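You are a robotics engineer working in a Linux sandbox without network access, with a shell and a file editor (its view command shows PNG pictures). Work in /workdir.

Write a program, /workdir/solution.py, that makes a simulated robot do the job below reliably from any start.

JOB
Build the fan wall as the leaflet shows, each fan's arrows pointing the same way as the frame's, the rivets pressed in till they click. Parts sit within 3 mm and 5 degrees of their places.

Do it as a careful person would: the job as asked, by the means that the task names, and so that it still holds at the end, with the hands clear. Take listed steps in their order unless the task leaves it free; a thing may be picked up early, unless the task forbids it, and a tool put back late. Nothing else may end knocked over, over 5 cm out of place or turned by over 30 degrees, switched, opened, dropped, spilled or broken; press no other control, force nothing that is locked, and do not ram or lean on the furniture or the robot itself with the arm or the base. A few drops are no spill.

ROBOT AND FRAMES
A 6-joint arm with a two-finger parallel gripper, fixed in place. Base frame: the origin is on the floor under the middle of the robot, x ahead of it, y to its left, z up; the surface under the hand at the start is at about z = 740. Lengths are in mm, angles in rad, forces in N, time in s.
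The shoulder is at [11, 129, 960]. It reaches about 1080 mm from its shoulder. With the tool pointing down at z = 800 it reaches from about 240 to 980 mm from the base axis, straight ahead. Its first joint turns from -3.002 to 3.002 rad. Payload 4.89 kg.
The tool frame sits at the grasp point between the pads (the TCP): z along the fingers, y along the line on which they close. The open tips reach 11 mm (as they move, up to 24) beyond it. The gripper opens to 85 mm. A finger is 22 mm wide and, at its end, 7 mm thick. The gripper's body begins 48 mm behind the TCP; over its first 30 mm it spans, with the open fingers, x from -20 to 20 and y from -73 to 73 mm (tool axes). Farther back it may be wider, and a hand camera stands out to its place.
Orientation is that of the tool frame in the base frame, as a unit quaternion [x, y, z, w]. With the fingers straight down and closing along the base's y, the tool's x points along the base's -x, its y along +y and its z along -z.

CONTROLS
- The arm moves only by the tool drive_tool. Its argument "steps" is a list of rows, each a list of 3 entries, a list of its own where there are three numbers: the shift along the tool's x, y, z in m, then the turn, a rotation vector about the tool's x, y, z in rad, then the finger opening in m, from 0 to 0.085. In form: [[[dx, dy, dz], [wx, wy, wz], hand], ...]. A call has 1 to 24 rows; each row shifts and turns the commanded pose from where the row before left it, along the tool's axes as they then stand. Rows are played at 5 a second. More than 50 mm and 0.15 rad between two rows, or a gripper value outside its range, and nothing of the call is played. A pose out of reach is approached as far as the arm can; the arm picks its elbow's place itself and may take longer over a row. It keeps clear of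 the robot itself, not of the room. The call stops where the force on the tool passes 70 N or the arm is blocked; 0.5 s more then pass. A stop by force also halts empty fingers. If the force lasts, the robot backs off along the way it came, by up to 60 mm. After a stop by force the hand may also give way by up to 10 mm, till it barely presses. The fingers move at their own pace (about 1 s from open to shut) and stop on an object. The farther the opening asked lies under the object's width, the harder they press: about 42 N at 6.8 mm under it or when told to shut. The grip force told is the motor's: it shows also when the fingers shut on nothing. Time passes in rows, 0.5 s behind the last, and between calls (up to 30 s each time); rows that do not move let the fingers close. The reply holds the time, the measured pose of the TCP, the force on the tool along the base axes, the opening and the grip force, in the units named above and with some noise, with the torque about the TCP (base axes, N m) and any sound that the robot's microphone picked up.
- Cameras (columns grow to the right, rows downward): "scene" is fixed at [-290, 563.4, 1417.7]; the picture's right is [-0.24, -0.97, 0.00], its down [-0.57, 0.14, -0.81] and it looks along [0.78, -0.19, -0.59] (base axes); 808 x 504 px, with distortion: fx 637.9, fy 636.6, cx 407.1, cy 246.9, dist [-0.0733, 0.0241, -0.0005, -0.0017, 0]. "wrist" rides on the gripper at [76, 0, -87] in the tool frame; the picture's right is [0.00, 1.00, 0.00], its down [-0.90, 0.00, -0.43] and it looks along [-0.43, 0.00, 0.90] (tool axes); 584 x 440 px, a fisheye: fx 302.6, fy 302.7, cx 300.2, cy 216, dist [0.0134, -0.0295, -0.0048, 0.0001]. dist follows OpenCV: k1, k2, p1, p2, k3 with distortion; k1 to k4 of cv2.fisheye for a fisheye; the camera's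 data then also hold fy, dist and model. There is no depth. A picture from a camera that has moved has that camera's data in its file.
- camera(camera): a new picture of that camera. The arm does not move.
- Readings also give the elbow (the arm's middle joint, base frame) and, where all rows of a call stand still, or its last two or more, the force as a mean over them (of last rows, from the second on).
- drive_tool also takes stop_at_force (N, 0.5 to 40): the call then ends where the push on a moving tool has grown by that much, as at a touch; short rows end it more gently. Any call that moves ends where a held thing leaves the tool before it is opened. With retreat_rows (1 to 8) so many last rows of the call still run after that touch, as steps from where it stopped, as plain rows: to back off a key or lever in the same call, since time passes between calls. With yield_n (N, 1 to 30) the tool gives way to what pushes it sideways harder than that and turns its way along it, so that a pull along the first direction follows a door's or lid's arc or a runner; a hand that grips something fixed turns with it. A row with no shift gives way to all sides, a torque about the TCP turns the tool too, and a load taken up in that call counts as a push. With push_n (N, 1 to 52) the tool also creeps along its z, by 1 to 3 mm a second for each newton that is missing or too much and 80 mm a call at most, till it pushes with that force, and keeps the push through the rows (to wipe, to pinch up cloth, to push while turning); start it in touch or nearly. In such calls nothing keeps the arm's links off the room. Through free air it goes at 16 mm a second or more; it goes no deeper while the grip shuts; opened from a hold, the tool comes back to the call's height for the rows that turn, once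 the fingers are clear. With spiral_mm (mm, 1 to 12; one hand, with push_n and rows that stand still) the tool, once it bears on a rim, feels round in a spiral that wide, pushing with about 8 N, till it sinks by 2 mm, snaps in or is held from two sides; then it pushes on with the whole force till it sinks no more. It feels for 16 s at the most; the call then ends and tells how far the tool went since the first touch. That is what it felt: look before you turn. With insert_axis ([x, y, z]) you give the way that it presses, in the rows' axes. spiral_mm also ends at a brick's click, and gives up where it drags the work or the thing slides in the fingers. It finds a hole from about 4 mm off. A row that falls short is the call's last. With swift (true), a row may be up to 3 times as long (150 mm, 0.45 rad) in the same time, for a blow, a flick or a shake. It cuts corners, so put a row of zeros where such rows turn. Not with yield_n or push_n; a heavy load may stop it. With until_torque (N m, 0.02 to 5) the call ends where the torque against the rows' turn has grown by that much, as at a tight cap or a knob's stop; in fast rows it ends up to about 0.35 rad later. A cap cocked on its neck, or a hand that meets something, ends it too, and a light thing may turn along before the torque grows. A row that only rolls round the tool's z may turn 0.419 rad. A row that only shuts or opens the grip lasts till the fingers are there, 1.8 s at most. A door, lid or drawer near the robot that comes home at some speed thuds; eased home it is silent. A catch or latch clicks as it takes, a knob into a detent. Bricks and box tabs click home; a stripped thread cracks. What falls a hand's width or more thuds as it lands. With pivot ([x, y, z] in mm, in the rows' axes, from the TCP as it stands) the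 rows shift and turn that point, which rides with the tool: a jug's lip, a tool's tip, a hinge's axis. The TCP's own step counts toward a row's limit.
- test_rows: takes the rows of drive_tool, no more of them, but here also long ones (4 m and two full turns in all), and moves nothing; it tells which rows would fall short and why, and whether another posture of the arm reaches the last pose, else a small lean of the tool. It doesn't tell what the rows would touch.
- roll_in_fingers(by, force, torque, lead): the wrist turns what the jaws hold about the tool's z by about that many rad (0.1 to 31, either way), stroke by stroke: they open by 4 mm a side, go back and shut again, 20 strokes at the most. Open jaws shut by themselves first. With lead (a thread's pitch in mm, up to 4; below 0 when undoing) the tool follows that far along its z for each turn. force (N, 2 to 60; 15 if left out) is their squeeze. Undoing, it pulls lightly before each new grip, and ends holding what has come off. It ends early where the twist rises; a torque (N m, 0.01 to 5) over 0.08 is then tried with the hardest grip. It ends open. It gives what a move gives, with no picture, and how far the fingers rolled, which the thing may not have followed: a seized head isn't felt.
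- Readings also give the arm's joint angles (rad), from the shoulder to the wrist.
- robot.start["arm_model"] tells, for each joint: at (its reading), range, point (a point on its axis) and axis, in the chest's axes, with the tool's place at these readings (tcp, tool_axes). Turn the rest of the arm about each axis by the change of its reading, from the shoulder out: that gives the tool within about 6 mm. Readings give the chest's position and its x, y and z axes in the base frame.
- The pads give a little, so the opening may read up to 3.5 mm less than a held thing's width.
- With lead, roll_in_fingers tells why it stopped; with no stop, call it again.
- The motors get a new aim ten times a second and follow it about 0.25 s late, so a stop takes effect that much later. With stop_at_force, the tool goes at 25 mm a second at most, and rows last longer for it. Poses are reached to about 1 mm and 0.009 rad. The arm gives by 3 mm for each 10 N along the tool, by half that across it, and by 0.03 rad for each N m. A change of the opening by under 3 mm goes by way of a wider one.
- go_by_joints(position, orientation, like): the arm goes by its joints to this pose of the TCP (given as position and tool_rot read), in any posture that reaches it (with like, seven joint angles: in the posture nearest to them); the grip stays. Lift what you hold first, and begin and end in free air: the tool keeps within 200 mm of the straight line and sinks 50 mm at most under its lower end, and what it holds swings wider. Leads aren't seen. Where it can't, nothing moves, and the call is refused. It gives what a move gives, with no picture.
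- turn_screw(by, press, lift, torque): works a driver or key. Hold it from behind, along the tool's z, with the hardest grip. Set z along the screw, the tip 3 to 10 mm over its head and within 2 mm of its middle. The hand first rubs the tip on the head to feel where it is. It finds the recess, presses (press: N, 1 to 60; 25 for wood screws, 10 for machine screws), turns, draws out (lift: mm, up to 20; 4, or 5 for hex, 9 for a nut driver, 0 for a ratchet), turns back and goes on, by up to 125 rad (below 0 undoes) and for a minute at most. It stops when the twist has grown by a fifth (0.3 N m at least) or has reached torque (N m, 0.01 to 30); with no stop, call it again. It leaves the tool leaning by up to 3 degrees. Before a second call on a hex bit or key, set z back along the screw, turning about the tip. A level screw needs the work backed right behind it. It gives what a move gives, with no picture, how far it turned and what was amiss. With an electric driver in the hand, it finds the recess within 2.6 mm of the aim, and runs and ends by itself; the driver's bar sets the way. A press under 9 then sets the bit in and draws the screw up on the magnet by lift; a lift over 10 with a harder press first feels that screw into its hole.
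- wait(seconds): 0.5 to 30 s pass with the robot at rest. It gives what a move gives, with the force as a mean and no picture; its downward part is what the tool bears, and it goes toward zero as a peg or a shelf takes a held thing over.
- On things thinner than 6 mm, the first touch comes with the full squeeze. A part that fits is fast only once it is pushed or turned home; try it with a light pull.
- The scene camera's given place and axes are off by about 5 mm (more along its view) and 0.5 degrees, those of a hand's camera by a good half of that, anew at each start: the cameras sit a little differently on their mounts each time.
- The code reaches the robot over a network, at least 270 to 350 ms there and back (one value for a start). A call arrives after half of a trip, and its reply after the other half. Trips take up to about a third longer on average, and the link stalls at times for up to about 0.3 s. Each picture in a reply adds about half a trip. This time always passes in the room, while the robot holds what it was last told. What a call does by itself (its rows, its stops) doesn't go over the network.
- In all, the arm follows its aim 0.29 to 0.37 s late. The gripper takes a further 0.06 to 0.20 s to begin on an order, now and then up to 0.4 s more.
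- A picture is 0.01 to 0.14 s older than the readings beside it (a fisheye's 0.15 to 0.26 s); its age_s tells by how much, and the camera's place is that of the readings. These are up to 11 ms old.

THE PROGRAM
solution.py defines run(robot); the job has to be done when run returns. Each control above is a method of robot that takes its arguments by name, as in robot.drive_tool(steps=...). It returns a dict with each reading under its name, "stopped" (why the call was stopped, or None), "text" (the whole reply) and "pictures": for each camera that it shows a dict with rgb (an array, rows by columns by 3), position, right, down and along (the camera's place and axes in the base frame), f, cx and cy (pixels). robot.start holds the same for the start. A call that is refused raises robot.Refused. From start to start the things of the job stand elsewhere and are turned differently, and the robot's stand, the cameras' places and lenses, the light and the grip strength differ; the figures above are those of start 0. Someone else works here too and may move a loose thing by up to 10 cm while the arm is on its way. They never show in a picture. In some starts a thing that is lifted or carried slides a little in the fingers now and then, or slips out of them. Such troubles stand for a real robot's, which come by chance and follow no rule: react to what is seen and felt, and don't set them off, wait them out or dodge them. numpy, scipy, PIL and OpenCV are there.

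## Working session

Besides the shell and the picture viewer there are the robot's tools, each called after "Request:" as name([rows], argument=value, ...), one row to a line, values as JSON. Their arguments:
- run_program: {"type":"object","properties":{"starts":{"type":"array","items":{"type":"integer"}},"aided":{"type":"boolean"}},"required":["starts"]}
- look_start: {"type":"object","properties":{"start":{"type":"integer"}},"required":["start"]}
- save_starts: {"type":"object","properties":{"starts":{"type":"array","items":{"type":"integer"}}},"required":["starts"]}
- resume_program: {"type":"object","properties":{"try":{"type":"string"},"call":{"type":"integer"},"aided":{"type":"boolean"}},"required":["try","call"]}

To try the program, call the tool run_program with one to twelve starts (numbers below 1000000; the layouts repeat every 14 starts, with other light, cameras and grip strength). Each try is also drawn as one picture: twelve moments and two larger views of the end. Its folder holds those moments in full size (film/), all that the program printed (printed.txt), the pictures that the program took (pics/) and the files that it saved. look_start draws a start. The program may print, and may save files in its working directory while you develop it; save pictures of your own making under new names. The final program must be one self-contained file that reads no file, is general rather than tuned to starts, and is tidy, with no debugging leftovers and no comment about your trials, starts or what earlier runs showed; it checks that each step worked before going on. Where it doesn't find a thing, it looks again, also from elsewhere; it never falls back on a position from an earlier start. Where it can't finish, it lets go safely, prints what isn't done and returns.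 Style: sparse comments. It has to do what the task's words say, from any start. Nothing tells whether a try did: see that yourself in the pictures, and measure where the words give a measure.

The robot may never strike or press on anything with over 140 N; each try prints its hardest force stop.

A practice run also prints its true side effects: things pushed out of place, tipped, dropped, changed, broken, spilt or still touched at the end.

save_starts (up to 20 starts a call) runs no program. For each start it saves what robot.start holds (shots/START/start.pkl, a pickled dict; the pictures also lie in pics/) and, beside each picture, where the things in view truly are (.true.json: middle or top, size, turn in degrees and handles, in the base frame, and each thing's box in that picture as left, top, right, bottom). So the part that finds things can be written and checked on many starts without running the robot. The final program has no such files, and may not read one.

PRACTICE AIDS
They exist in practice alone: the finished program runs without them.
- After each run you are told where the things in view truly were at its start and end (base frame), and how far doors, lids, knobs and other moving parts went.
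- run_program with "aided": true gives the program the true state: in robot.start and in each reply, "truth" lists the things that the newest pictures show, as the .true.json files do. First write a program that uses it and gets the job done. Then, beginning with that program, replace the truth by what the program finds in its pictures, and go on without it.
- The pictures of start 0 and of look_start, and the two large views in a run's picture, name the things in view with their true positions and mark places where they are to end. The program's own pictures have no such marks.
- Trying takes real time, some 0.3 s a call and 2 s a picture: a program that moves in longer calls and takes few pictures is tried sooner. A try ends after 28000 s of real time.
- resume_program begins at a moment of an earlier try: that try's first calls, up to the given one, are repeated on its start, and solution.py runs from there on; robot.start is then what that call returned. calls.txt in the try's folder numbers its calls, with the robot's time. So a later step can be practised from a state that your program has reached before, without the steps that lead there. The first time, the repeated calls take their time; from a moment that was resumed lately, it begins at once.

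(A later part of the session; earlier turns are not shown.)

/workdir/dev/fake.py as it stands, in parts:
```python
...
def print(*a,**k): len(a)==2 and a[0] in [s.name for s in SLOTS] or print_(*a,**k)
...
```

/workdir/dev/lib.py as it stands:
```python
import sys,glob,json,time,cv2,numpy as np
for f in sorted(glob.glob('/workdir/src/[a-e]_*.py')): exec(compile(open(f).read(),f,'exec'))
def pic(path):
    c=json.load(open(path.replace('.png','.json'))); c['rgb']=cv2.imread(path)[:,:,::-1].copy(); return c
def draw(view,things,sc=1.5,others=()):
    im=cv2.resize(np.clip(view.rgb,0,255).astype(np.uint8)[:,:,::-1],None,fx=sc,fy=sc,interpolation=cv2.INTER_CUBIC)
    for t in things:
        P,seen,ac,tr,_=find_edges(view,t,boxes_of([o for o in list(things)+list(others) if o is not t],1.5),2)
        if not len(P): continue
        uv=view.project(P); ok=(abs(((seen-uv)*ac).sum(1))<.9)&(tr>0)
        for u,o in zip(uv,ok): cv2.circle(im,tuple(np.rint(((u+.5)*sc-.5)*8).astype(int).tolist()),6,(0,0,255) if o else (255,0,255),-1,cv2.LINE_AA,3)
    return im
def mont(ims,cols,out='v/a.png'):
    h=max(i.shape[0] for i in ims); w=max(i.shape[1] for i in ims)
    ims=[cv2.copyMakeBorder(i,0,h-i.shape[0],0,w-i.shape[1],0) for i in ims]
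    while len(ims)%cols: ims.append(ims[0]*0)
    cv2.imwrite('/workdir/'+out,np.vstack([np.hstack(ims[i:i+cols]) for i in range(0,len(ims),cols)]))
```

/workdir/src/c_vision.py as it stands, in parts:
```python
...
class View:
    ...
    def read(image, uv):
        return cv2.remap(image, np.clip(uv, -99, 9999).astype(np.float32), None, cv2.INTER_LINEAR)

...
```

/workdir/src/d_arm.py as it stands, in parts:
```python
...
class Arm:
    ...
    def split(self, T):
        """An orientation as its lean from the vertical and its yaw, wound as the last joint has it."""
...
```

Request:
run_program(starts=[210,211,212,213,214,215,216])

```text
start 210: the program ran to its end; ended at 913 s after 497 calls; force stops 0; side effects: none; picture: runs/027_start210/film.png
truly, at the start (base frame, mm): fan frame middle [498.0, 481.0, 787.0], turned -42.0 degrees; bay fan middle [258.0, 613.0, 780.0], turned -109.0 degrees; finger guard middle [750.0, 186.0, 794.0], turned -21.0 degrees; bay fan middle [470.0, 725.0, 780.0], turned 57.0 degrees; finger guard middle [766.0, 228.0, 794.0], turned -21.0 degrees; bay fan middle [531.0, 622.0, 780.0], turned -30.0 degrees; finger guard middle [782.0, 270.0, 794.0], turned -21.0 degrees; top rail middle [389.0, 399.0, 758.0], turned -50.0 degrees; push rivet middle [549.0, 247.0, 748.0], turned -109.0 degrees; push rivet middle [569.0, 174.0, 748.0], turned -168.0 degrees; push rivet middle [717.0, 411.0, 748.0], turned 71.0 degrees; push rivet middle [893.0, 369.0, 748.0], turned 105.0 degrees
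truly, at the end (base frame, mm): fan frame middle [498.0, 481.0, 787.0], turned -42.0 degrees; bay fan middle [506.0, 491.0, 784.0], turned -42.0 degrees; finger guard middle [416.0, 536.0, 792.0], turned -42.0 degrees; bay fan middle [579.0, 425.0, 784.0], turned -42.0 degrees; finger guard middle [489.0, 471.0, 792.0], turned -42.0 degrees; bay fan middle [434.0, 555.0, 784.0], turned -42.0 degrees; finger guard middle [562.0, 406.0, 792.0], turned -42.0 degrees; top rail middle [506.0, 491.0, 843.0], turned -42.0 degrees; push rivet middle [470.0, 523.0, 831.0], turned 121.0 degrees; push rivet middle [543.0, 458.0, 831.0], turned 153.0 degrees; push rivet middle [397.0, 588.0, 831.0], turned 143.0 degrees; push rivet middle [616.0, 393.0, 831.0], turned 93.0 degrees; guard rack middle [766.0, 228.0, 749.0], turned -21.0 degrees; rivet holder middle [661.0, 166.0, 753.0], turned -45.0 degrees; leaflet middle [769.0, 640.0, 873.0], turned -41.0 degrees

start 211: the program ran to its end; ended at 1207 s after 629 calls; force stops 0; side effects: none; picture: runs/027_start211/film.png
truly, at the start (base frame, mm): fan frame middle [461.0, 620.0, 787.0], turned 134.0 degrees; bay fan middle [526.0, 755.0, 780.0], turned 28.0 degrees; finger guard middle [694.0, 499.0, 794.0], turned -58.0 degrees; bay fan middle [263.0, 872.0, 780.0], turned -1.0 degrees; finger guard middle [732.0, 523.0, 794.0], turned -58.0 degrees; bay fan middle [394.0, 961.0, 780.0], turned -166.0 degrees; finger guard middle [770.0, 547.0, 794.0], turned -58.0 degrees; top rail middle [415.0, 509.0, 758.0], turned -40.0 degrees; push rivet middle [922.0, 544.0, 748.0], turned 173.0 degrees; push rivet middle [582.0, 645.0, 748.0], turned -64.0 degrees; push rivet middle [621.0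, 452.0, 748.0], turned 39.0 degrees; push rivet middle [710.0, 389.0, 748.0], turned -27.0 degrees
truly, at the end (base frame, mm): fan frame middle [461.0, 620.0, 787.0], turned 134.0 degrees; bay fan middle [520.0, 541.0, 784.0], turned 134.0 degrees; finger guard middle [471.0, 629.0, 792.0], turned -46.0 degrees; bay fan middle [452.0, 611.0, 784.0], turned 134.0 degrees; finger guard middle [539.0, 560.0, 792.0], turned -46.0 degrees; bay fan middle [384.0, 681.0, 784.0], turned 134.0 degrees; finger guard middle [403.0, 700.0, 792.0], turned -46.0 degrees; top rail middle [452.0, 611.0, 843.0], turned -46.0 degrees; push rivet middle [349.0, 716.0, 831.0], turned 118.0 degrees; push rivet middle [418.0, 646.0, 831.0], turned 101.0 degrees; push rivet middle [555.0, 506.0, 831.0], turned 134.0 degrees; push rivet middle [486.0, 576.0, 831.0], turned -106.0 degrees; leaflet middle [717.0, 818.0, 873.0], turned -47.0 degrees

start 212: the program ran to its end; ended at 904 s after 490 calls; force stops 0; side effects: none; picture: runs/027_start212/film.png
truly, at the start (base frame, mm): fan frame middle [579.0, 481.0, 787.0], turned -43.0 degrees; bay fan middle [234.0, 778.0, 780.0], turned 106.0 degrees; finger guard middle [702.0, 235.0, 794.0], turned -53.0 degrees; bay fan middle [358.0, 623.0, 780.0], turned -102.0 degrees; finger guard middle [738.0, 262.0, 794.0], turned -53.0 degrees; bay fan middle [407.0, 717.0, 780.0], turned 146.0 degrees; finger guard middle [774.0, 289.0, 794.0], turned -53.0 degrees; top rail middle [407.0, 389.0, 758.0], turned -41.0 degrees; push rivet middle [628.0, 110.0, 748.0], turned -100.0 degrees; push rivet middle [852.0, 317.0, 748.0], turned -81.0 degrees; push rivet middle [572.0, 316.0, 748.0], turned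 -109.0 degrees; push rivet middle [791.0, 151.0, 748.0], turned 92.0 degrees; rivet holder middle [661.0, 166.0, 753.0], turned -45.0 degrees; guard rack middle [738.0, 262.0, 749.0], turned -53.0 degrees
truly, at the end (base frame, mm): fan frame middle [579.0, 482.0, 787.0], turned -43.0 degrees; bay fan middle [587.0, 491.0, 784.0], turned -43.0 degrees; finger guard middle [569.0, 471.0, 792.0], turned -43.0 degrees; bay fan middle [516.0, 558.0, 784.0], turned -43.0 degrees; finger guard middle [640.0, 404.0, 792.0], turned -44.0 degrees; bay fan middle [659.0, 423.0, 784.0], turned -43.0 degrees; finger guard middle [498.0, 539.0, 792.0], turned -43.0 degrees; top rail middle [588.0, 490.0, 843.0], turned -43.0 degrees; push rivet middle [694.0, 389.0, 831.0], turned 133.0 degrees; push rivet middle [623.0, 457.0, 831.0], turned 165.0 degrees; push rivet middle [481.0, 591.0, 831.0], turned 132.0 degrees; push rivet middle [552.0, 524.0, 831.0], turned 124.0 degrees; guard rack middle [738.0, 262.0, 749.0], turned -53.0 degrees; leaflet middle [712.0, 662.0, 873.0], turned -47.0 degrees; rivet holder middle [661.0, 166.0, 753.0], turned -45.0 degrees

start 213: the program ran to its end; ended at 1517 s after 819 calls; force stops 0; side effects: none; picture: runs/027_start213/film.png
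truly, at the start (base frame, mm): fan frame middle [554.0, 512.0, 787.0], turned -45.0 degrees; bay fan middle [493.0, 855.0, 780.0], turned -15.0 degrees; finger guard middle [761.0, 291.0, 794.0], turned -32.0 degrees; bay fan middle [269.0, 595.0, 780.0], turned 39.0 degrees; finger guard middle [785.0, 330.0, 794.0], turned -32.0 degrees; bay fan middle [369.0, 737.0, 780.0], turned 136.0 degrees; finger guard middle [809.0, 368.0, 794.0], turned -32.0 degrees; top rail middle [430.0, 417.0, 758.0], turned 138.0 degrees; push rivet middle [956.0, 425.0, 748.0], turned 157.0 degrees; push rivet middle [829.0, 467.0, 748.0], turned -116.0 degrees; push rivet middle [804.0, 175.0, 748.0], turned -51.0 degrees; push rivet middle [572.0, 273.0, 748.0], turned 178.0 degrees; rivet holder middle [697.0, 202.0, 753.0], turned -45.0 degrees; guard rack middle [785.0, 330.0, 749.0], turned -32.0 degrees
truly, at the end (base frame, mm): fan frame middle [554.0, 512.0, 787.0], turned -45.0 degrees; bay fan middle [631.0, 451.0, 784.0], turned -45.0 degrees; finger guard middle [544.0, 502.0, 792.0], turned -45.0 degrees; bay fan middle [493.0, 589.0, 784.0], turned -45.0 degrees; finger guard middle [474.0, 571.0, 792.0], turned -45.0 degrees; bay fan middle [563.0, 520.0, 784.0], turned -45.0 degrees; finger guard middle [613.0, 432.0, 792.0], turned -45.0 degrees; top rail middle [562.0, 520.0, 843.0], turned 135.0 degrees; push rivet middle [667.0, 417.0, 831.0], turned -96.0 degrees; push rivet middle [597.0, 486.0, 831.0], turned -107.0 degrees; push rivet middle [528.0, 555.0, 831.0], turned 120.0 degrees; push rivet middle [458.0, 624.0, 831.0], turned 132.0 degrees; guard rack middle [785.0, 330.0, 749.0], turned -32.0 degrees; rivet holder middle [697.0, 202.0, 753.0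], turned -45.0 degrees; leaflet middle [810.0, 704.0, 873.0], turned -42.0 degrees

start 214: the program ran to its end; ended at 1192 s after 653 calls; force stops 0; side effects: none; picture: runs/027_start214/film.png
truly, at the start (base frame, mm): fan frame middle [500.0, 522.0, 787.0], turned -27.0 degrees; bay fan middle [382.0, 750.0, 780.0], turned 132.0 degrees; finger guard middle [869.0, 278.0, 794.0], turned -21.0 degrees; bay fan middle [226.0, 622.0, 780.0], turned 156.0 degrees; finger guard middle [885.0, 320.0, 794.0], turned -21.0 degrees; bay fan middle [301.0, 706.0, 780.0], turned 68.0 degrees; finger guard middle [902.0, 362.0, 794.0], turned -21.0 degrees; top rail middle [410.0, 391.0, 758.0], turned -39.0 degrees; push rivet middle [922.0, 165.0, 748.0], turned 151.0 degrees; push rivet middle [767.0, 23.0, 748.0], turned 50.0 degrees; push rivet middle [652.0, 278.0, 748.0], turned 157.0 degrees; push rivet middle [621.0, 113.0, 748.0], turned 126.0 degrees; rivet holder middle [696.0, 131.0, 753.0], turned -45.0 degrees
truly, at the end (base frame, mm): fan frame middle [500.0, 521.0, 787.0], turned -28.0 degrees; bay fan middle [506.0, 532.0, 784.0], turned -28.0 degrees; finger guard middle [580.0, 462.0, 792.0], turned -28.0 degrees; bay fan middle [593.0, 485.0, 784.0], turned -28.0 degrees; finger guard middle [407.0, 555.0, 792.0], turned -28.0 degrees; bay fan middle [420.0, 578.0, 784.0], turned -28.0 degrees; finger guard middle [494.0, 508.0, 792.0], turned -28.0 degrees; top rail middle [505.0, 532.0, 843.0], turned -28.0 degrees; push rivet middle [636.0, 463.0, 831.0], turned 107.0 degrees; push rivet middle [463.0, 555.0, 831.0], turned 135.0 degrees; push rivet middle [376.0, 601.0, 831.0], turned 151.0 degrees; push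 rivet middle [549.0, 509.0, 831.0], turned 168.0 degrees; leaflet middle [745.0, 673.0, 873.0], turned -40.0 degrees; guard rack middle [885.0, 320.0, 749.0], turned -21.0 degrees; rivet holder middle [696.0, 131.0, 753.0], turned -45.0 degrees

start 215: the program ran to its end; ended at 942 s after 513 calls; force stops 0; side effects: none; picture: runs/027_start215/film.png
truly, at the start (base frame, mm): fan frame middle [510.0, 683.0, 787.0], turned -36.0 degrees; bay fan middle [172.0, 882.0, 780.0], turned 179.0 degrees; finger guard middle [734.0, 328.0, 794.0], turned -36.0 degrees; bay fan middle [152.0, 740.0, 780.0], turned -180.0 degrees; finger guard middle [761.0, 364.0, 794.0], turned -36.0 degrees; bay fan middle [367.0, 915.0, 780.0], turned -60.0 degrees; finger guard middle [787.0, 401.0, 794.0], turned -36.0 degrees; top rail middle [378.0, 541.0, 758.0], turned -47.0 degrees; push rivet middle [505.0, 511.0, 748.0], turned 44.0 degrees; push rivet middle [602.0, 443.0, 748.0], turned -1.0 degrees; push rivet middle [689.0, 471.0, 748.0], turned 5.0 degrees; push rivet middle [552.0, 326.0, 748.0], turned 95.0 degrees; rivet holder middle [661.0, 308.0, 753.0], turned -45.0 degrees
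truly, at the end (base frame, mm): fan frame middle [510.0, 683.0, 787.0], turned -36.0 degrees; bay fan middle [517.0, 693.0, 784.0], turned -36.0 degrees; finger guard middle [423.0, 730.0, 792.0], turned -36.0 degrees; bay fan middle [438.0, 751.0, 784.0], turned -37.0 degrees; finger guard middle [501.0, 671.0, 792.0], turned -36.0 degrees; bay fan middle [595.0, 635.0, 784.0], turned -36.0 degrees; finger guard middle [580.0, 613.0, 792.0], turned -36.0 degrees; top rail middle [516.0, 693.0, 843.0], turned -36.0 degrees; push rivet middle [399.0, 780.0, 831.0], turned 146.0 degrees; push rivet middle [635.0, 606.0, 831.0], turned 128.0 degrees; push rivet middle [477.0, 722.0, 831.0], turned 108.0 degrees; push rivet middle [556.0, 664.0, 831.0], turned 154.0 degrees; leaflet middle [743.0, 787.0, 873.0], turned -38.0 degrees; guard rack middle [761.0, 364.0, 749.0], turned -36.0 degrees; rivet holder middle [661.0, 308.0, 753.0], turned -45.0 degrees

start 216: the program ran to its end; ended at 851 s after 458 calls; force stops 0; side effects: none; picture: runs/027_start216/film.png
truly, at the start (base frame, mm): fan frame middle [546.0, 499.0, 787.0], turned 135.0 degrees; bay fan middle [255.0, 509.0, 780.0], turned 74.0 degrees; finger guard middle [701.0, 243.0, 794.0], turned -51.0 degrees; bay fan middle [296.0, 676.0, 780.0], turned 120.0 degrees; finger guard middle [736.0, 271.0, 794.0], turned -51.0 degrees; bay fan middle [349.0, 814.0, 780.0], turned -52.0 degrees; finger guard middle [771.0, 299.0, 794.0], turned -51.0 degrees; top rail middle [452.0, 364.0, 758.0], turned -52.0 degrees; push rivet middle [604.0, 122.0, 748.0], turned -176.0 degrees; push rivet middle [915.0, 287.0, 748.0], turned -125.0 degrees; push rivet middle [874.0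, 263.0, 748.0], turned 10.0 degrees; push rivet middle [560.0, 187.0, 748.0], turned 46.0 degrees; rivet holder middle [661.0, 166.0, 753.0], turned -45.0 degrees; guard rack middle [736.0, 271.0, 749.0], turned -51.0 degrees
truly, at the end (base frame, mm): fan frame middle [546.0, 499.0, 787.0], turned 135.0 degrees; bay fan middle [539.0, 491.0, 784.0], turned 135.0 degrees; finger guard middle [487.0, 578.0, 792.0], turned -45.0 degrees; bay fan middle [607.0, 422.0, 784.0], turned 135.0 degrees; finger guard middle [556.0, 510.0, 792.0], turned -45.0 degrees; bay fan middle [469.0, 560.0, 784.0], turned 135.0 degrees; finger guard middle [626.0, 441.0, 792.0], turned -45.0 degrees; top rail middle [539.0, 491.0, 843.0], turned -45.0 degrees; push rivet middle [503.0, 526.0, 831.0], turned 121.0 degrees; push rivet middle [573.0, 456.0, 831.0], turned 148.0 degrees; push rivet middle [642.0, 387.0, 831.0], turned 131.0 degrees; push rivet middle [434.0, 595.0, 831.0], turned 133.0 degrees; leaflet middle [707.0, 708.0, 873.0], turned -53.0 degrees
```

Request:
run_program(starts=[217,218,219,220,221,222,223])

```text
start 217: the program ran to its end; ended at 2970 s after 1020 calls; force stops 0; side effects: none; picture: runs/028_start217/film.png
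truly, at the start (base frame, mm): fan frame middle [452.0, 577.0, 787.0], turned -45.0 degrees; bay fan middle [178.0, 736.0, 780.0], turned 149.0 degrees; finger guard middle [674.0, 352.0, 794.0], turned -42.0 degrees; bay fan middle [283.0, 759.0, 780.0], turned -153.0 degrees; finger guard middle [704.0, 385.0, 794.0], turned -42.0 degrees; bay fan middle [301.0, 864.0, 780.0], turned 131.0 degrees; finger guard middle [734.0, 419.0, 794.0], turned -42.0 degrees; top rail middle [266.0, 499.0, 758.0], turned -43.0 degrees; push rivet middle [506.0, 229.0, 748.0], turned 73.0 degrees; push rivet middle [559.0, 356.0, 748.0], turned 136.0 degrees; push rivet middle [782.0, 262.0, 748.0], turned 128.0 degrees; push rivet middle [618.0, 420.0, 748.0], turned 150.0 degrees; rivet holder middle [590.0, 237.0, 753.0], turned -45.0 degrees
truly, at the end (base frame, mm): fan frame middle [452.0, 577.0, 787.0], turned -45.0 degrees; bay fan middle [460.0, 586.0, 784.0], turned -45.0 degrees; finger guard middle [372.0, 636.0, 792.0], turned -45.0 degrees; bay fan middle [391.0, 655.0, 784.0], turned -45.0 degrees; finger guard middle [441.0, 566.0, 792.0], turned -45.0 degrees; bay fan middle [529.0, 516.0, 784.0], turned -45.0 degrees; finger guard middle [500.0, 487.0, 792.0], turned -45.0 degrees; top rail middle [266.0, 499.0, 758.0], turned -43.0 degrees; push rivet middle [506.0, 229.0, 748.0], turned 73.0 degrees; push rivet middle [559.0, 356.0, 748.0], turned 136.0 degrees; push rivet middle [782.0, 262.0, 748.0], turned 128.0 degrees; push rivet middle [618.0, 420.0, 748.0], turned 150.0 degrees; rivet holder middle [590.0, 237.0, 753.0], turned -45.0 degrees; guard rack middle [704.0, 385.0, 749.0], turned -42.0 degrees
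Not done: guard 3, the top rail, rivet 1, rivet 2, rivet 3, rivet 4

start 218: the program ran to its end; ended at 915 s after 500 calls; force stops 0; side effects: none; picture: runs/028_start218/film.png
truly, at the start (base frame, mm): fan frame middle [419.0, 498.0, 787.0], turned -49.0 degrees; bay fan middle [212.0, 682.0, 780.0], turned -29.0 degrees; finger guard middle [683.0, 214.0, 794.0], turned -9.0 degrees; bay fan middle [276.0, 741.0, 780.0], turned -33.0 degrees; finger guard middle [691.0, 258.0, 794.0], turned -9.0 degrees; bay fan middle [333.0, 830.0, 780.0], turned -108.0 degrees; finger guard middle [698.0, 302.0, 794.0], turned -9.0 degrees; top rail middle [325.0, 405.0, 758.0], turned 143.0 degrees; push rivet middle [552.0, 306.0, 748.0], turned -19.0 degrees; push rivet middle [634.0, 373.0, 748.0], turned -64.0 degrees; push rivet middle [466.0, 197.0, 748.0], turned 41.0 degrees; push rivet middle [502.0, 152.0, 748.0], turned 31.0 degrees; rivet holder middle [590.0, 166.0, 753.0], turned -45.0 degrees; guard rack middle [691.0, 258.0, 749.0], turned -9.0 degrees; leaflet middle [648.0, 609.0, 873.0], turned -48.0 degrees
truly, at the end (base frame, mm): fan frame middle [419.0, 498.0, 787.0], turned -49.0 degrees; bay fan middle [429.0, 506.0, 784.0], turned -49.0 degrees; finger guard middle [473.0, 414.0, 792.0], turned -49.0 degrees; bay fan middle [493.0, 432.0, 784.0], turned -49.0 degrees; finger guard middle [344.0, 563.0, 792.0], turned -49.0 degrees; bay fan middle [364.0, 579.0, 784.0], turned -49.0 degrees; finger guard middle [408.0, 489.0, 792.0], turned -49.0 degrees; top rail middle [429.0, 506.0, 843.0], turned 131.0 degrees; push rivet middle [396.0, 543.0, 831.0], turned 118.0 degrees; push rivet middle [525.0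, 395.0, 831.0], turned 179.0 degrees; push rivet middle [461.0, 469.0, 831.0], turned 145.0 degrees; push rivet middle [332.0, 617.0, 831.0], turned 126.0 degrees; leaflet middle [648.0, 609.0, 873.0], turned -48.0 degrees; guard rack middle [691.0, 258.0, 749.0], turned -9.0 degrees; rivet holder middle [590.0, 166.0, 753.0], turned -45.0 degrees

start 219: the program ran to its end; ended at 3181 s after 1092 calls; force stops 0; side effects: none; picture: runs/028_start219/film.png
truly, at the start (base frame, mm): fan frame middle [522.0, 479.0, 787.0], turned -45.0 degrees; bay fan middle [393.0, 677.0, 780.0], turned 25.0 degrees; finger guard middle [728.0, 264.0, 794.0], turned -47.0 degrees; bay fan middle [249.0, 675.0, 780.0], turned 168.0 degrees; finger guard middle [760.0, 295.0, 794.0], turned -47.0 degrees; bay fan middle [395.0, 841.0, 780.0], turned 160.0 degrees; finger guard middle [793.0, 325.0, 794.0], turned -47.0 degrees; top rail middle [412.0, 394.0, 758.0], turned 124.0 degrees; push rivet middle [690.0, 444.0, 748.0], turned 27.0 degrees; push rivet middle [665.0, 85.0, 748.0], turned -82.0 degrees; push rivet middle [889.0, 484.0, 748.0], turned 21.0 degrees; push rivet middle [639.0, 284.0, 748.0], turned 55.0 degrees
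truly, at the end (base frame, mm): fan frame middle [520.0, 476.0, 787.0], turned -46.0 degrees; bay fan middle [597.0, 414.0, 784.0], turned -46.0 degrees; finger guard middle [509.0, 466.0, 792.0], turned -46.0 degrees; bay fan middle [460.0, 554.0, 784.0], turned -46.0 degrees; finger guard middle [441.0, 536.0, 792.0], turned -46.0 degrees; bay fan middle [528.0, 484.0, 784.0], turned -46.0 degrees; finger guard middle [495.0, 572.0, 786.0], turned -45.0 degrees; top rail middle [412.0, 394.0, 758.0], turned 124.0 degrees; push rivet middle [690.0, 444.0, 748.0], turned 27.0 degrees; push rivet middle [665.0, 85.0, 748.0], turned -82.0 degrees; push rivet middle [889.0, 484.0, 748.0], turned 21.0 degrees; push rivet middle [639.0, 284.0, 748.0], turned 55.0 degrees
Not done: guard 3, the top rail, rivet 1, rivet 2, rivet 3, rivet 4

start 220: the program ran to its end; ended at 1105 s after 614 calls; force stops 0; side effects: none; picture: runs/028_start220/film.png
truly, at the start (base frame, mm): fan frame middle [545.0, 483.0, 787.0], turned 119.0 degrees; bay fan middle [276.0, 794.0, 780.0], turned 50.0 degrees; finger guard middle [714.0, 196.0, 794.0], turned -52.0 degrees; bay fan middle [292.0, 490.0, 780.0], turned 34.0 degrees; finger guard middle [750.0, 224.0, 794.0], turned -52.0 degrees; bay fan middle [243.0, 656.0, 780.0], turned -75.0 degrees; finger guard middle [786.0, 251.0, 794.0], turned -52.0 degrees; top rail middle [460.0, 344.0, 758.0], turned -37.0 degrees; push rivet middle [625.0, 149.0, 748.0], turned 49.0 degrees; push rivet middle [798.0, 419.0, 748.0], turned 49.0 degrees; push rivet middle [804.0, 149.0, 748.0], turned -66.0 degrees; push rivet middle [897.0, 64.0, 748.0], turned 89.0 degrees
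truly, at the end (base frame, mm): fan frame middle [545.0, 483.0, 787.0], turned 119.0 degrees; bay fan middle [486.0, 563.0, 784.0], turned 119.0 degrees; finger guard middle [605.0, 405.0, 792.0], turned -61.0 degrees; bay fan middle [582.0, 392.0, 784.0], turned 120.0 degrees; finger guard middle [557.0, 491.0, 792.0], turned -61.0 degrees; bay fan middle [534.0, 477.0, 784.0], turned 119.0 degrees; finger guard middle [509.0, 575.0, 792.0], turned -61.0 degrees; top rail middle [534.0, 478.0, 843.0], turned -61.0 degrees; push rivet middle [462.0, 606.0, 831.0], turned 106.0 degrees; push rivet middle [510.0, 520.0, 831.0], turned 119.0 degrees; push rivet middle [606.0, 349.0, 831.0], turned 121.0 degrees; push rivet middle [558.0, 435.0, 831.0], turned 111.0 degrees; leaflet middle [839.0, 590.0, 873.0], turned -51.0 degrees

start 221: the program ran to its end; ended at 1160 s after 625 calls; force stops 0; side effects: none; picture: runs/028_start221/film.png
truly, at the start (base frame, mm): fan frame middle [600.0, 696.0, 787.0], turned -38.0 degrees; bay fan middle [320.0, 859.0, 780.0], turned -63.0 degrees; finger guard middle [752.0, 422.0, 794.0], turned -52.0 degrees; bay fan middle [444.0, 887.0, 780.0], turned 170.0 degrees; finger guard middle [788.0, 450.0, 794.0], turned -52.0 degrees; bay fan middle [268.0, 746.0, 780.0], turned -154.0 degrees; finger guard middle [823.0, 478.0, 794.0], turned -52.0 degrees; top rail middle [496.0, 532.0, 758.0], turned -50.0 degrees; push rivet middle [930.0, 596.0, 748.0], turned -133.0 degrees; push rivet middle [760.0, 539.0, 748.0], turned -43.0 degrees; push rivet middle [673.0, 249.0, 748.0], turned -178.0 degrees; push rivet middle [859.0, 357.0, 748.0], turned 44.0 degrees; rivet holder middle [696.0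, 343.0, 753.0], turned -45.0 degrees
truly, at the end (base frame, mm): fan frame middle [601.0, 695.0, 787.0], turned -38.0 degrees; bay fan middle [531.0, 765.0, 784.0], turned -38.0 degrees; finger guard middle [514.0, 745.0, 792.0], turned -38.0 degrees; bay fan middle [686.0, 645.0, 784.0], turned -38.0 degrees; finger guard middle [591.0, 684.0, 792.0], turned -38.0 degrees; bay fan middle [608.0, 705.0, 784.0], turned -38.0 degrees; finger guard middle [670.0, 624.0, 792.0], turned -38.0 degrees; top rail middle [608.0, 704.0, 843.0], turned -38.0 degrees; push rivet middle [724.0, 615.0, 831.0], turned 156.0 degrees; push rivet middle [569.0, 735.0, 831.0], turned 125.0 degrees; push rivet middle [492.0, 795.0, 831.0], turned 147.0 degrees; push rivet middle [647.0, 675.0, 831.0], turned 172.0 degrees; guard rack middle [788.0, 450.0, 749.0], turned -52.0 degrees; leaflet middle [734.0, 916.0, 873.0], turned -57.0 degrees; rivet holder middle [696.0, 343.0, 753.0], turned -45.0 degrees

start 222: the program ran to its end; ended at 914 s after 520 calls; force stops 0; side effects: none; picture: runs/028_start222/film.png
truly, at the start (base frame, mm): fan frame middle [508.0, 585.0, 787.0], turned -41.0 degrees; bay fan middle [272.0, 531.0, 780.0], turned 121.0 degrees; finger guard middle [782.0, 278.0, 794.0], turned -40.0 degrees; bay fan middle [403.0, 891.0, 780.0], turned 73.0 degrees; finger guard middle [811.0, 313.0, 794.0], turned -40.0 degrees; bay fan middle [175.0, 768.0, 780.0], turned -17.0 degrees; finger guard middle [840.0, 347.0, 794.0], turned -40.0 degrees; top rail middle [468.0, 362.0, 758.0], turned -50.0 degrees; push rivet middle [390.0, 547.0, 748.0], turned -107.0 degrees; push rivet middle [759.0, 222.0, 748.0], turned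 161.0 degrees; push rivet middle [967.0, 398.0, 748.0], turned 171.0 degrees; push rivet middle [563.0, 390.0, 748.0], turned 50.0 degrees; rivet holder middle [696.0, 202.0, 753.0], turned -45.0 degrees
truly, at the end (base frame, mm): fan frame middle [508.0, 585.0, 787.0], turned -41.0 degrees; bay fan middle [515.0, 595.0, 784.0], turned -41.0 degrees; finger guard middle [425.0, 638.0, 792.0], turned -41.0 degrees; bay fan middle [590.0, 531.0, 784.0], turned -41.0 degrees; finger guard middle [499.0, 575.0, 792.0], turned -41.0 degrees; bay fan middle [442.0, 659.0, 784.0], turned -41.0 degrees; finger guard middle [572.0, 510.0, 792.0], turned -41.0 degrees; top rail middle [516.0, 595.0, 843.0], turned -41.0 degrees; push rivet middle [553.0, 562.0, 831.0], turned 155.0 degrees; push rivet middle [405.0, 691.0, 831.0], turned 144.0 degrees; push rivet middle [627.0, 498.0, 831.0], turned 124.0 degrees; push rivet middle [479.0, 627.0, 831.0], turned 124.0 degrees; leaflet middle [737.0, 768.0, 873.0], turned -39.0 degrees; guard rack middle [811.0, 313.0, 749.0], turned -40.0 degrees; rivet holder middle [696.0, 202.0, 753.0], turned -45.0 degrees

start 223: the program ran to its end; ended at 973 s after 521 calls; force stops 0; side effects: none; picture: runs/028_start223/film.png
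truly, at the start (base frame, mm): fan frame middle [499.0, 526.0, 787.0], turned 149.0 degrees; bay fan middle [208.0, 832.0, 780.0], turned 96.0 degrees; finger guard middle [719.0, 312.0, 794.0], turned -22.0 degrees; bay fan middle [129.0, 631.0, 780.0], turned 139.0 degrees; finger guard middle [737.0, 353.0, 794.0], turned -22.0 degrees; bay fan middle [229.0, 679.0, 780.0], turned -161.0 degrees; finger guard middle [754.0, 395.0, 794.0], turned -22.0 degrees; top rail middle [341.0, 462.0, 758.0], turned -38.0 degrees; push rivet middle [311.0, 388.0, 748.0], turned -131.0 degrees; push rivet middle [581.0, 166.0, 748.0], turned -76.0 degrees; push rivet middle [517.0, 324.0, 748.0], turned 81.0 degrees; push rivet middle [475.0, 272.0, 748.0], turned 156.0 degrees; rivet holder middle [626.0, 202.0, 753.0], turned -45.0 degrees; guard rack middle [737.0, 353.0, 749.0], turned -22.0 degrees
truly, at the end (base frame, mm): fan frame middle [498.0, 525.0, 787.0], turned 149.0 degrees; bay fan middle [408.0, 565.0, 784.0], turned 149.0 degrees; finger guard middle [590.0, 486.0, 792.0], turned -31.0 degrees; bay fan middle [575.0, 464.0, 784.0], turned 149.0 degrees; finger guard middle [422.0, 589.0, 792.0], turned -31.0 degrees; bay fan middle [491.0, 515.0, 784.0], turned 149.0 degrees; finger guard middle [506.0, 537.0, 792.0], turned -31.0 degrees; top rail middle [493.0, 515.0, 843.0], turned -31.0 degrees; push rivet middle [534.0, 489.0, 831.0], turned 160.0 degrees; push rivet middle [366.0, 591.0, 831.0], turned 149.0 degrees; push rivet middle [450.0, 540.0, 831.0], turned 130.0 degrees; push rivet middle [618.0, 439.0, 831.0], turned 146.0 degrees; leaflet middle [732.0, 690.0, 873.0], turned -50.0 degrees
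```

View /workdir/runs/027_start213/film.png

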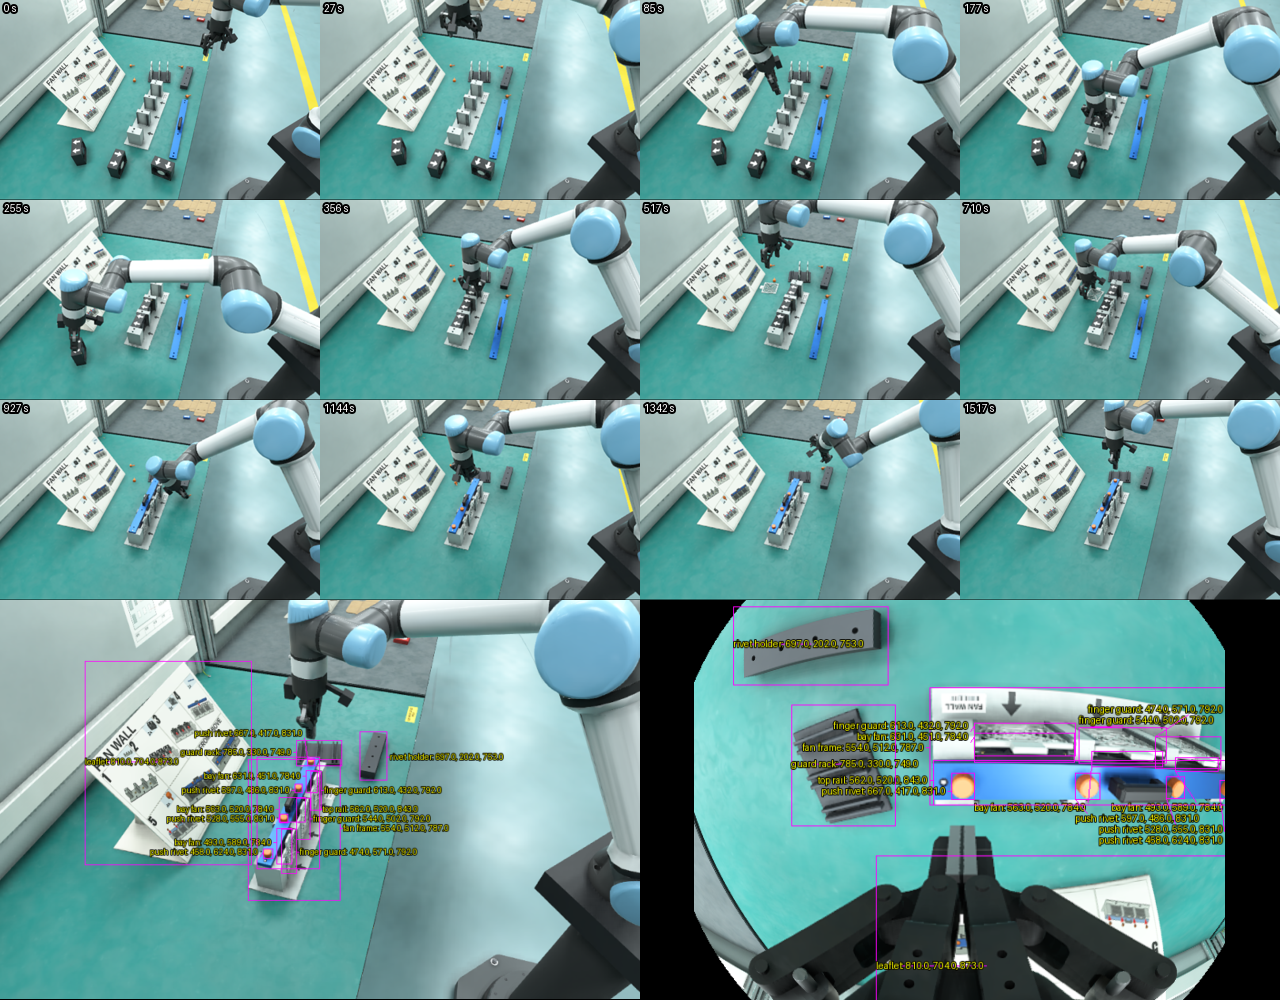

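View /workdir/runs/028_start217/film.png

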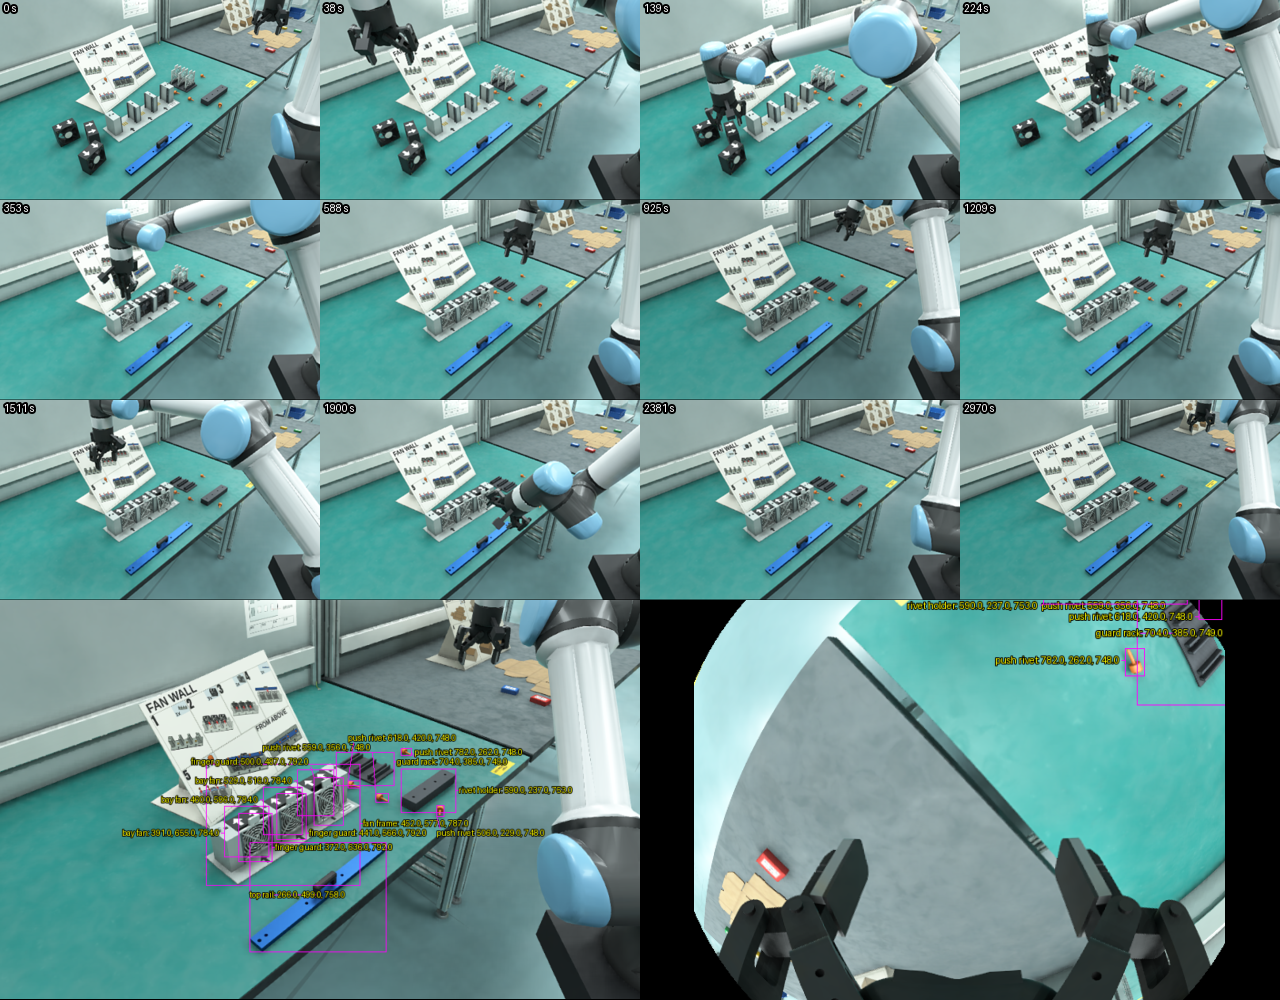

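View /workdir/runs/028_start219/film.png

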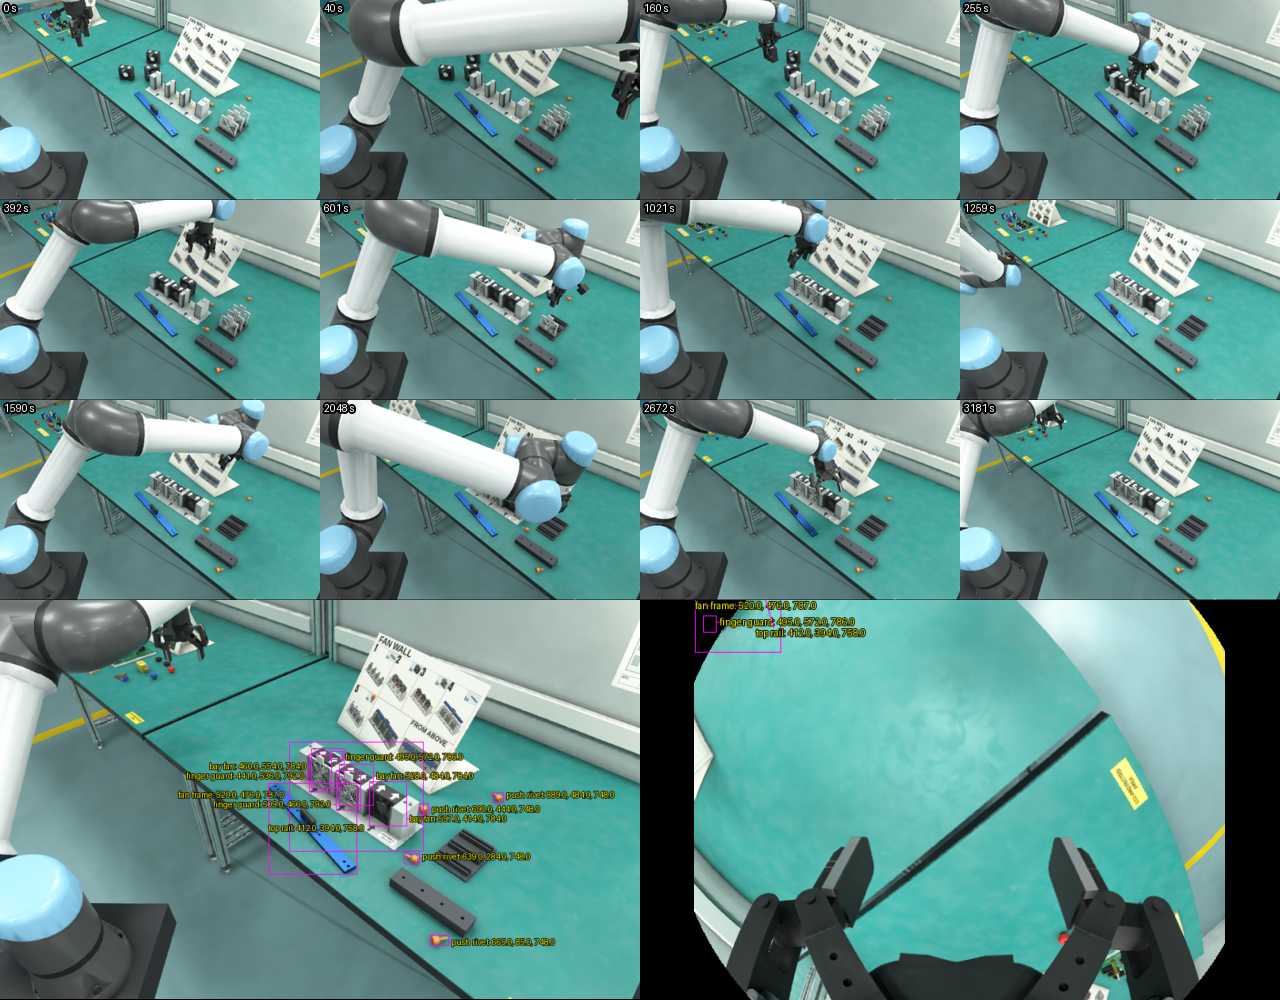

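```bash
cd /workdir; for s in 217 219; do ls runs/028_start$s runs/028_start$s/pics | head -12; ls runs/028_start$s/pics | wc -l; grep -c . runs/028_start$s/calls.txt; done; sed -n 1,5p runs/028_start217/calls.txt; cat dev/show.py dev/survey.py
```

```text
runs/028_start217:
calls.txt
film
film.png
pics
printed.txt
solution.py

runs/028_start217/pics:
000_scene.json
000_scene.png
000_wrist.json
460
1020
runs/028_start219:
calls.txt
film
film.png
pics
printed.txt
solution.py

runs/028_start219/pics:
000_scene.json
000_scene.png
000_wrist.json
484
1092
1 0.2 s camera
2 4.6 s drive_tool
3 5.9 s drive_tool
4 7.1 s drive_tool
5 7.4 s camera
exec(open('/workdir/dev/lib.py').read())
import pickle
SH={s.name:s for s in (FRAME,FAN,GUARD,RAIL,RIVET,RACK,HOLDER,LEAFLET)}
def load(d):
    L=[]; f=open(d+'/looks.pkl','rb')
    while True:
        try: L.append(pickle.load(f))
        except EOFError: break
    F=[p for p in sorted(glob.glob(d+'/pics/*wrist.png'),key=lambda p:int(p.split('/')[-1].split('_')[0])) if '/000_' not in p]
    return L,F
def state(d,n):
    L,F=load(d); l=L[n-1]; m=Mount(); m.fix=l['fix']; v=View(pic(F[n-1]),m,l['w'])
    T=[Thing(SH[x[0]] if isinstance(x[0],str) else RESTS[x[0]].shape,x[1],len(x)>3 and x[3]) for x in l['things']]
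    for t,x in zip(T,l['things']): t.slot=x[2] and next(y for y in SLOTS if y.name==x[2])
    return v,T,l
if __name__=='__main__':
    sc=float(sys.argv[1]); ims=[]; d=None; raw=False
    for a in sys.argv[2:]:
        if a=='raw': raw=True; continue
        if not a.isdigit(): d=glob.glob('runs/'+a)[0]; continue
        v,T,l=state(d,int(a)); im=draw(v,[] if raw else T,sc); cv2.putText(im,d[5:]+' '+a,(5,15),0,.5,(0,255,255),1); ims.append(im)
    mont(ims,min(len(ims),int(3.3/sc)))
import sys
args=sys.argv[1:]
exec(open('/workdir/dev/show.py').read().split("if __name__")[0])
LOG=[]
def log(*a): LOG.append(a)
def tell(t): return (t.share,t.T)
NAMES={'frame': 'fan frame', 'fan': 'bay fan', 'guard': 'finger guard', 'top rail': 'top rail', 'rivet': 'push rivet', 'rack': 'guard rack', 'holder': 'rivet holder', 'leaflet': 'leaflet'}
class R:
    def __init__(s,d): s.d=d; s.start=pickle.load(open('shots/0/start.pkl','rb'))
    def camera(s,camera): return {'pictures':{'scene':pic(s.d+'/pics/001_scene.png')}}
def note(r): pass
class B(Builder):
    def nxt(s):
        s.n+=1; return View(pic(s.F[s.n-1]),s.mount,85)
    def sweep(s,b=None):
        if s.n: raise SystemError
        return [s.nxt() for _ in range(7)]
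    def peek(s,*a): return [s.nxt()]
    def take_stock(s,*a):
        if 'stock' in args: super().take_stock(*a)
    def map_mat(s,*a): pass
for d in sorted(sum((glob.glob('runs/'+a) for a in args if '_' in a),[])):
    L,F=load(d); b=B(R(d)); b.F=F; b.n=0; LOG.clear(); t0=time.process_time()
    try: ok=b.survey()
    except SystemError: ok=False
    C=[a for a in LOG if a[0]=='calibrated']; truth=[u for l in L[:12] for u in l['truth']]
    s='%s %s %ds'%(d[5:],ok,time.process_time()-t0)
    s+=' '+' '.join('%.2f'%a[4][0] for a in C[:8])
    for t in b.things if ok else []:
        p=apply(t.T,(0,0,{'rivet':-9.25,'guard':8.5,'top rail':18,'frame':47,'rack':9.5,'holder':13}.get(t.shape.name,0)))
        U=[u for u in truth if u['name']==NAMES[t.shape.name]]
        if not U: continue
        u=min(U,key=lambda u:norm(p-u['centre'])); e=norm((p-u['centre'])[:2]); dy=np.degrees(wrap(bearing(t.T[:3,0])-deg(u['yaw'])))
        if t.shape is FRAME: s+=' | e%.1f y%.1f'%(e,dy)
        elif t.shape is LEAFLET: s+=' L%.0f y%.0f q%.2f'%(e,dy,t.share)
        elif e>4 or (t.shape is FAN and abs(dy)>5): s+=' BAD %s %.0f %.0f'%(t.shape.name,e,dy)
    if 'stock' in args: s+=' missing %s'%[k.name for k,n in STOCK.items() if sum(t.shape is k for t in b.things)<n]
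    print(s,flush=True)
```

```bash
cd /workdir && cat > dev/pics.py <<'E'
exec(open('/workdir/dev/lib.py').read())
d=glob.glob('runs/'+sys.argv[1])[0]
F=[p for p in sorted(glob.glob(d+'/pics/*wrist.png'),key=lambda p:int(p.split('/')[-1].split('_')[0])) if '/000_' not in p]
a,b,step=map(int,sys.argv[2:5]); sc=float(sys.argv[5]); ims=[]
for i in range(a,min(b,len(F)+1),step):
    im=cv2.resize(cv2.imread(F[i-1]),None,fx=sc,fy=sc,interpolation=cv2.INTER_AREA if sc<1 else cv2.INTER_CUBIC); cv2.putText(im,str(i),(3,14),0,.5,(0,255,255),1); ims.append(im)
mont(ims,min(len(ims),int(3.1/sc)))
print(len(F))
E
python dev/pics.py 028_start217 33 63 1 0.5
```

```text
227
```

View /workdir/v/a.png

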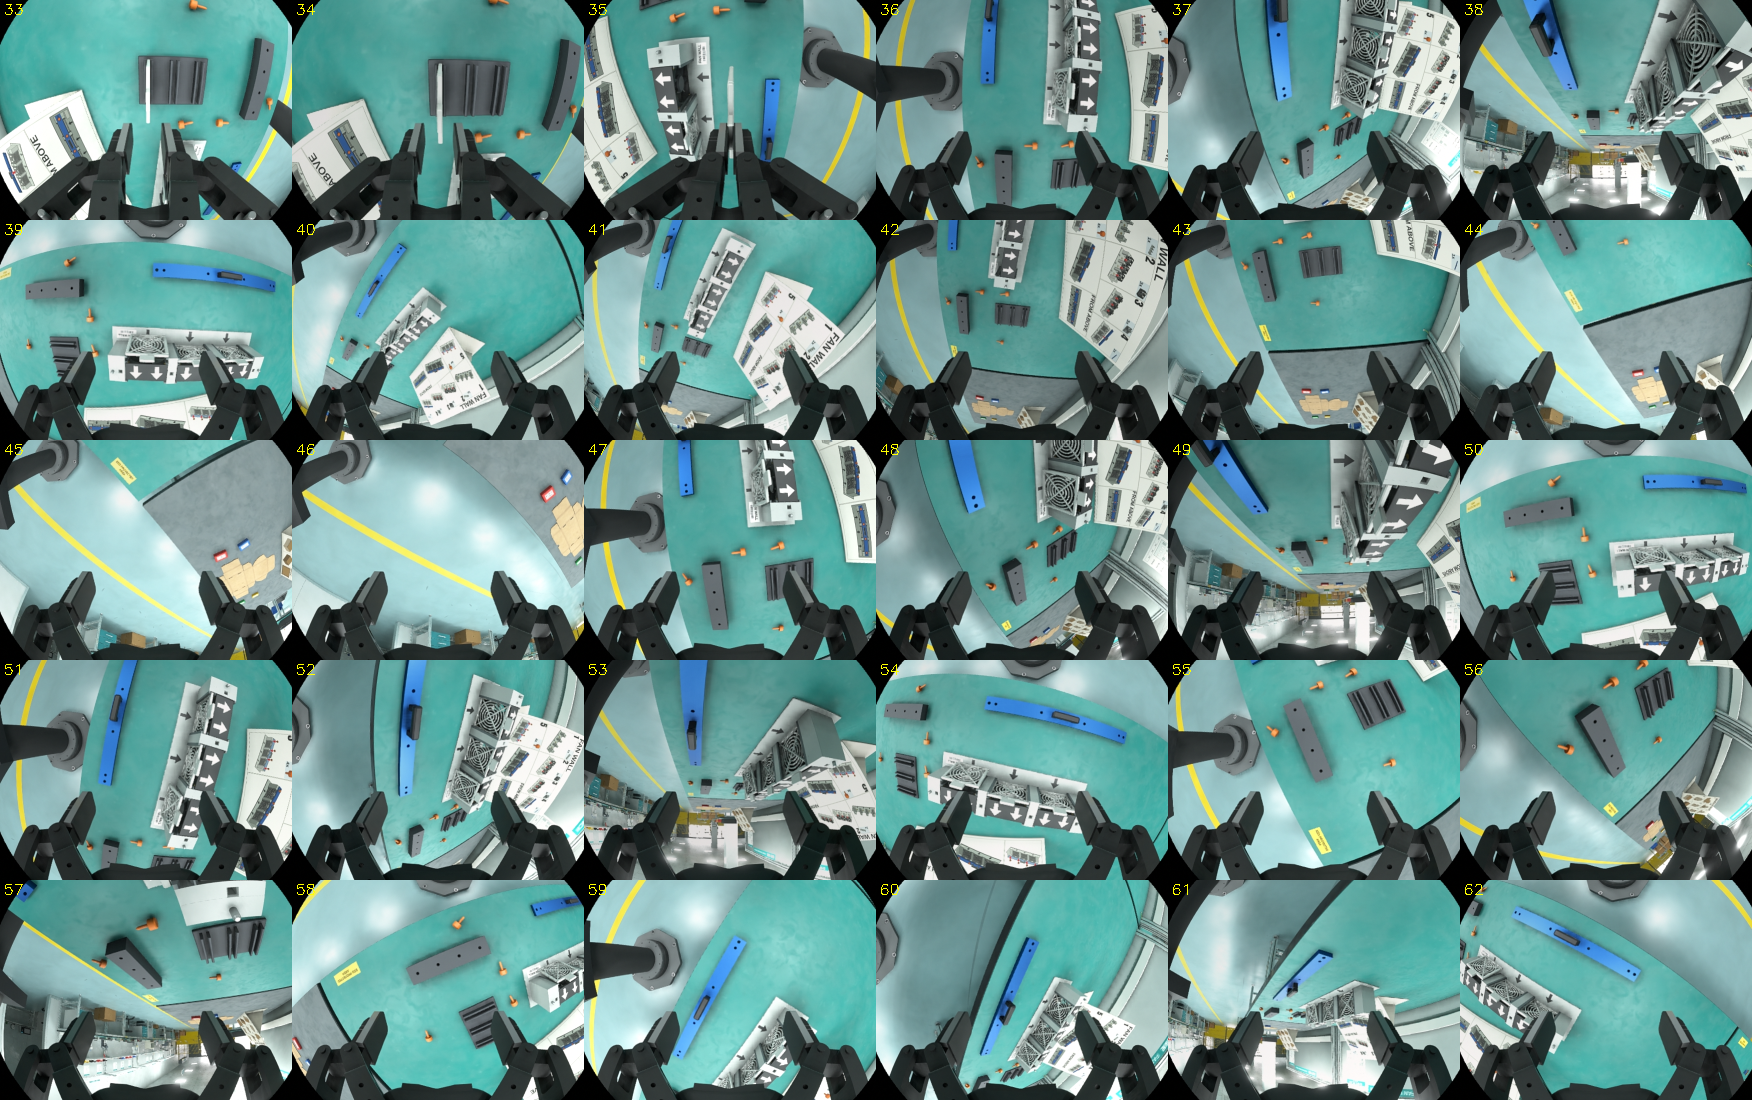

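```bash
cd /workdir && python - <<'E'
exec(open('/workdir/dev/lib.py').read())
def P(d,i):
    F=[p for p in sorted(glob.glob('runs/'+d+'/pics/*wrist.png'),key=lambda p:int(p.split('/')[-1].split('_')[0])) if '/000_' not in p]
    return cv2.imread(F[i-1])
ims=[]
for d,i,(x,y) in (('028_start217',36,(380,170)),('028_start217',37,(380,130)),('028_start217',38,(420,120)),('028_start217',39,(310,270)),('028_start217',48,(380,110)),('028_start217',52,(380,170))):
    im=P(d,i)[max(0,y-100):y+100,x-100:x+100]; ims.append(cv2.resize(im,None,fx=2.8,fy=2.8,interpolation=cv2.INTER_CUBIC))
mont(ims,3)
E
```

```text
(no output)
```

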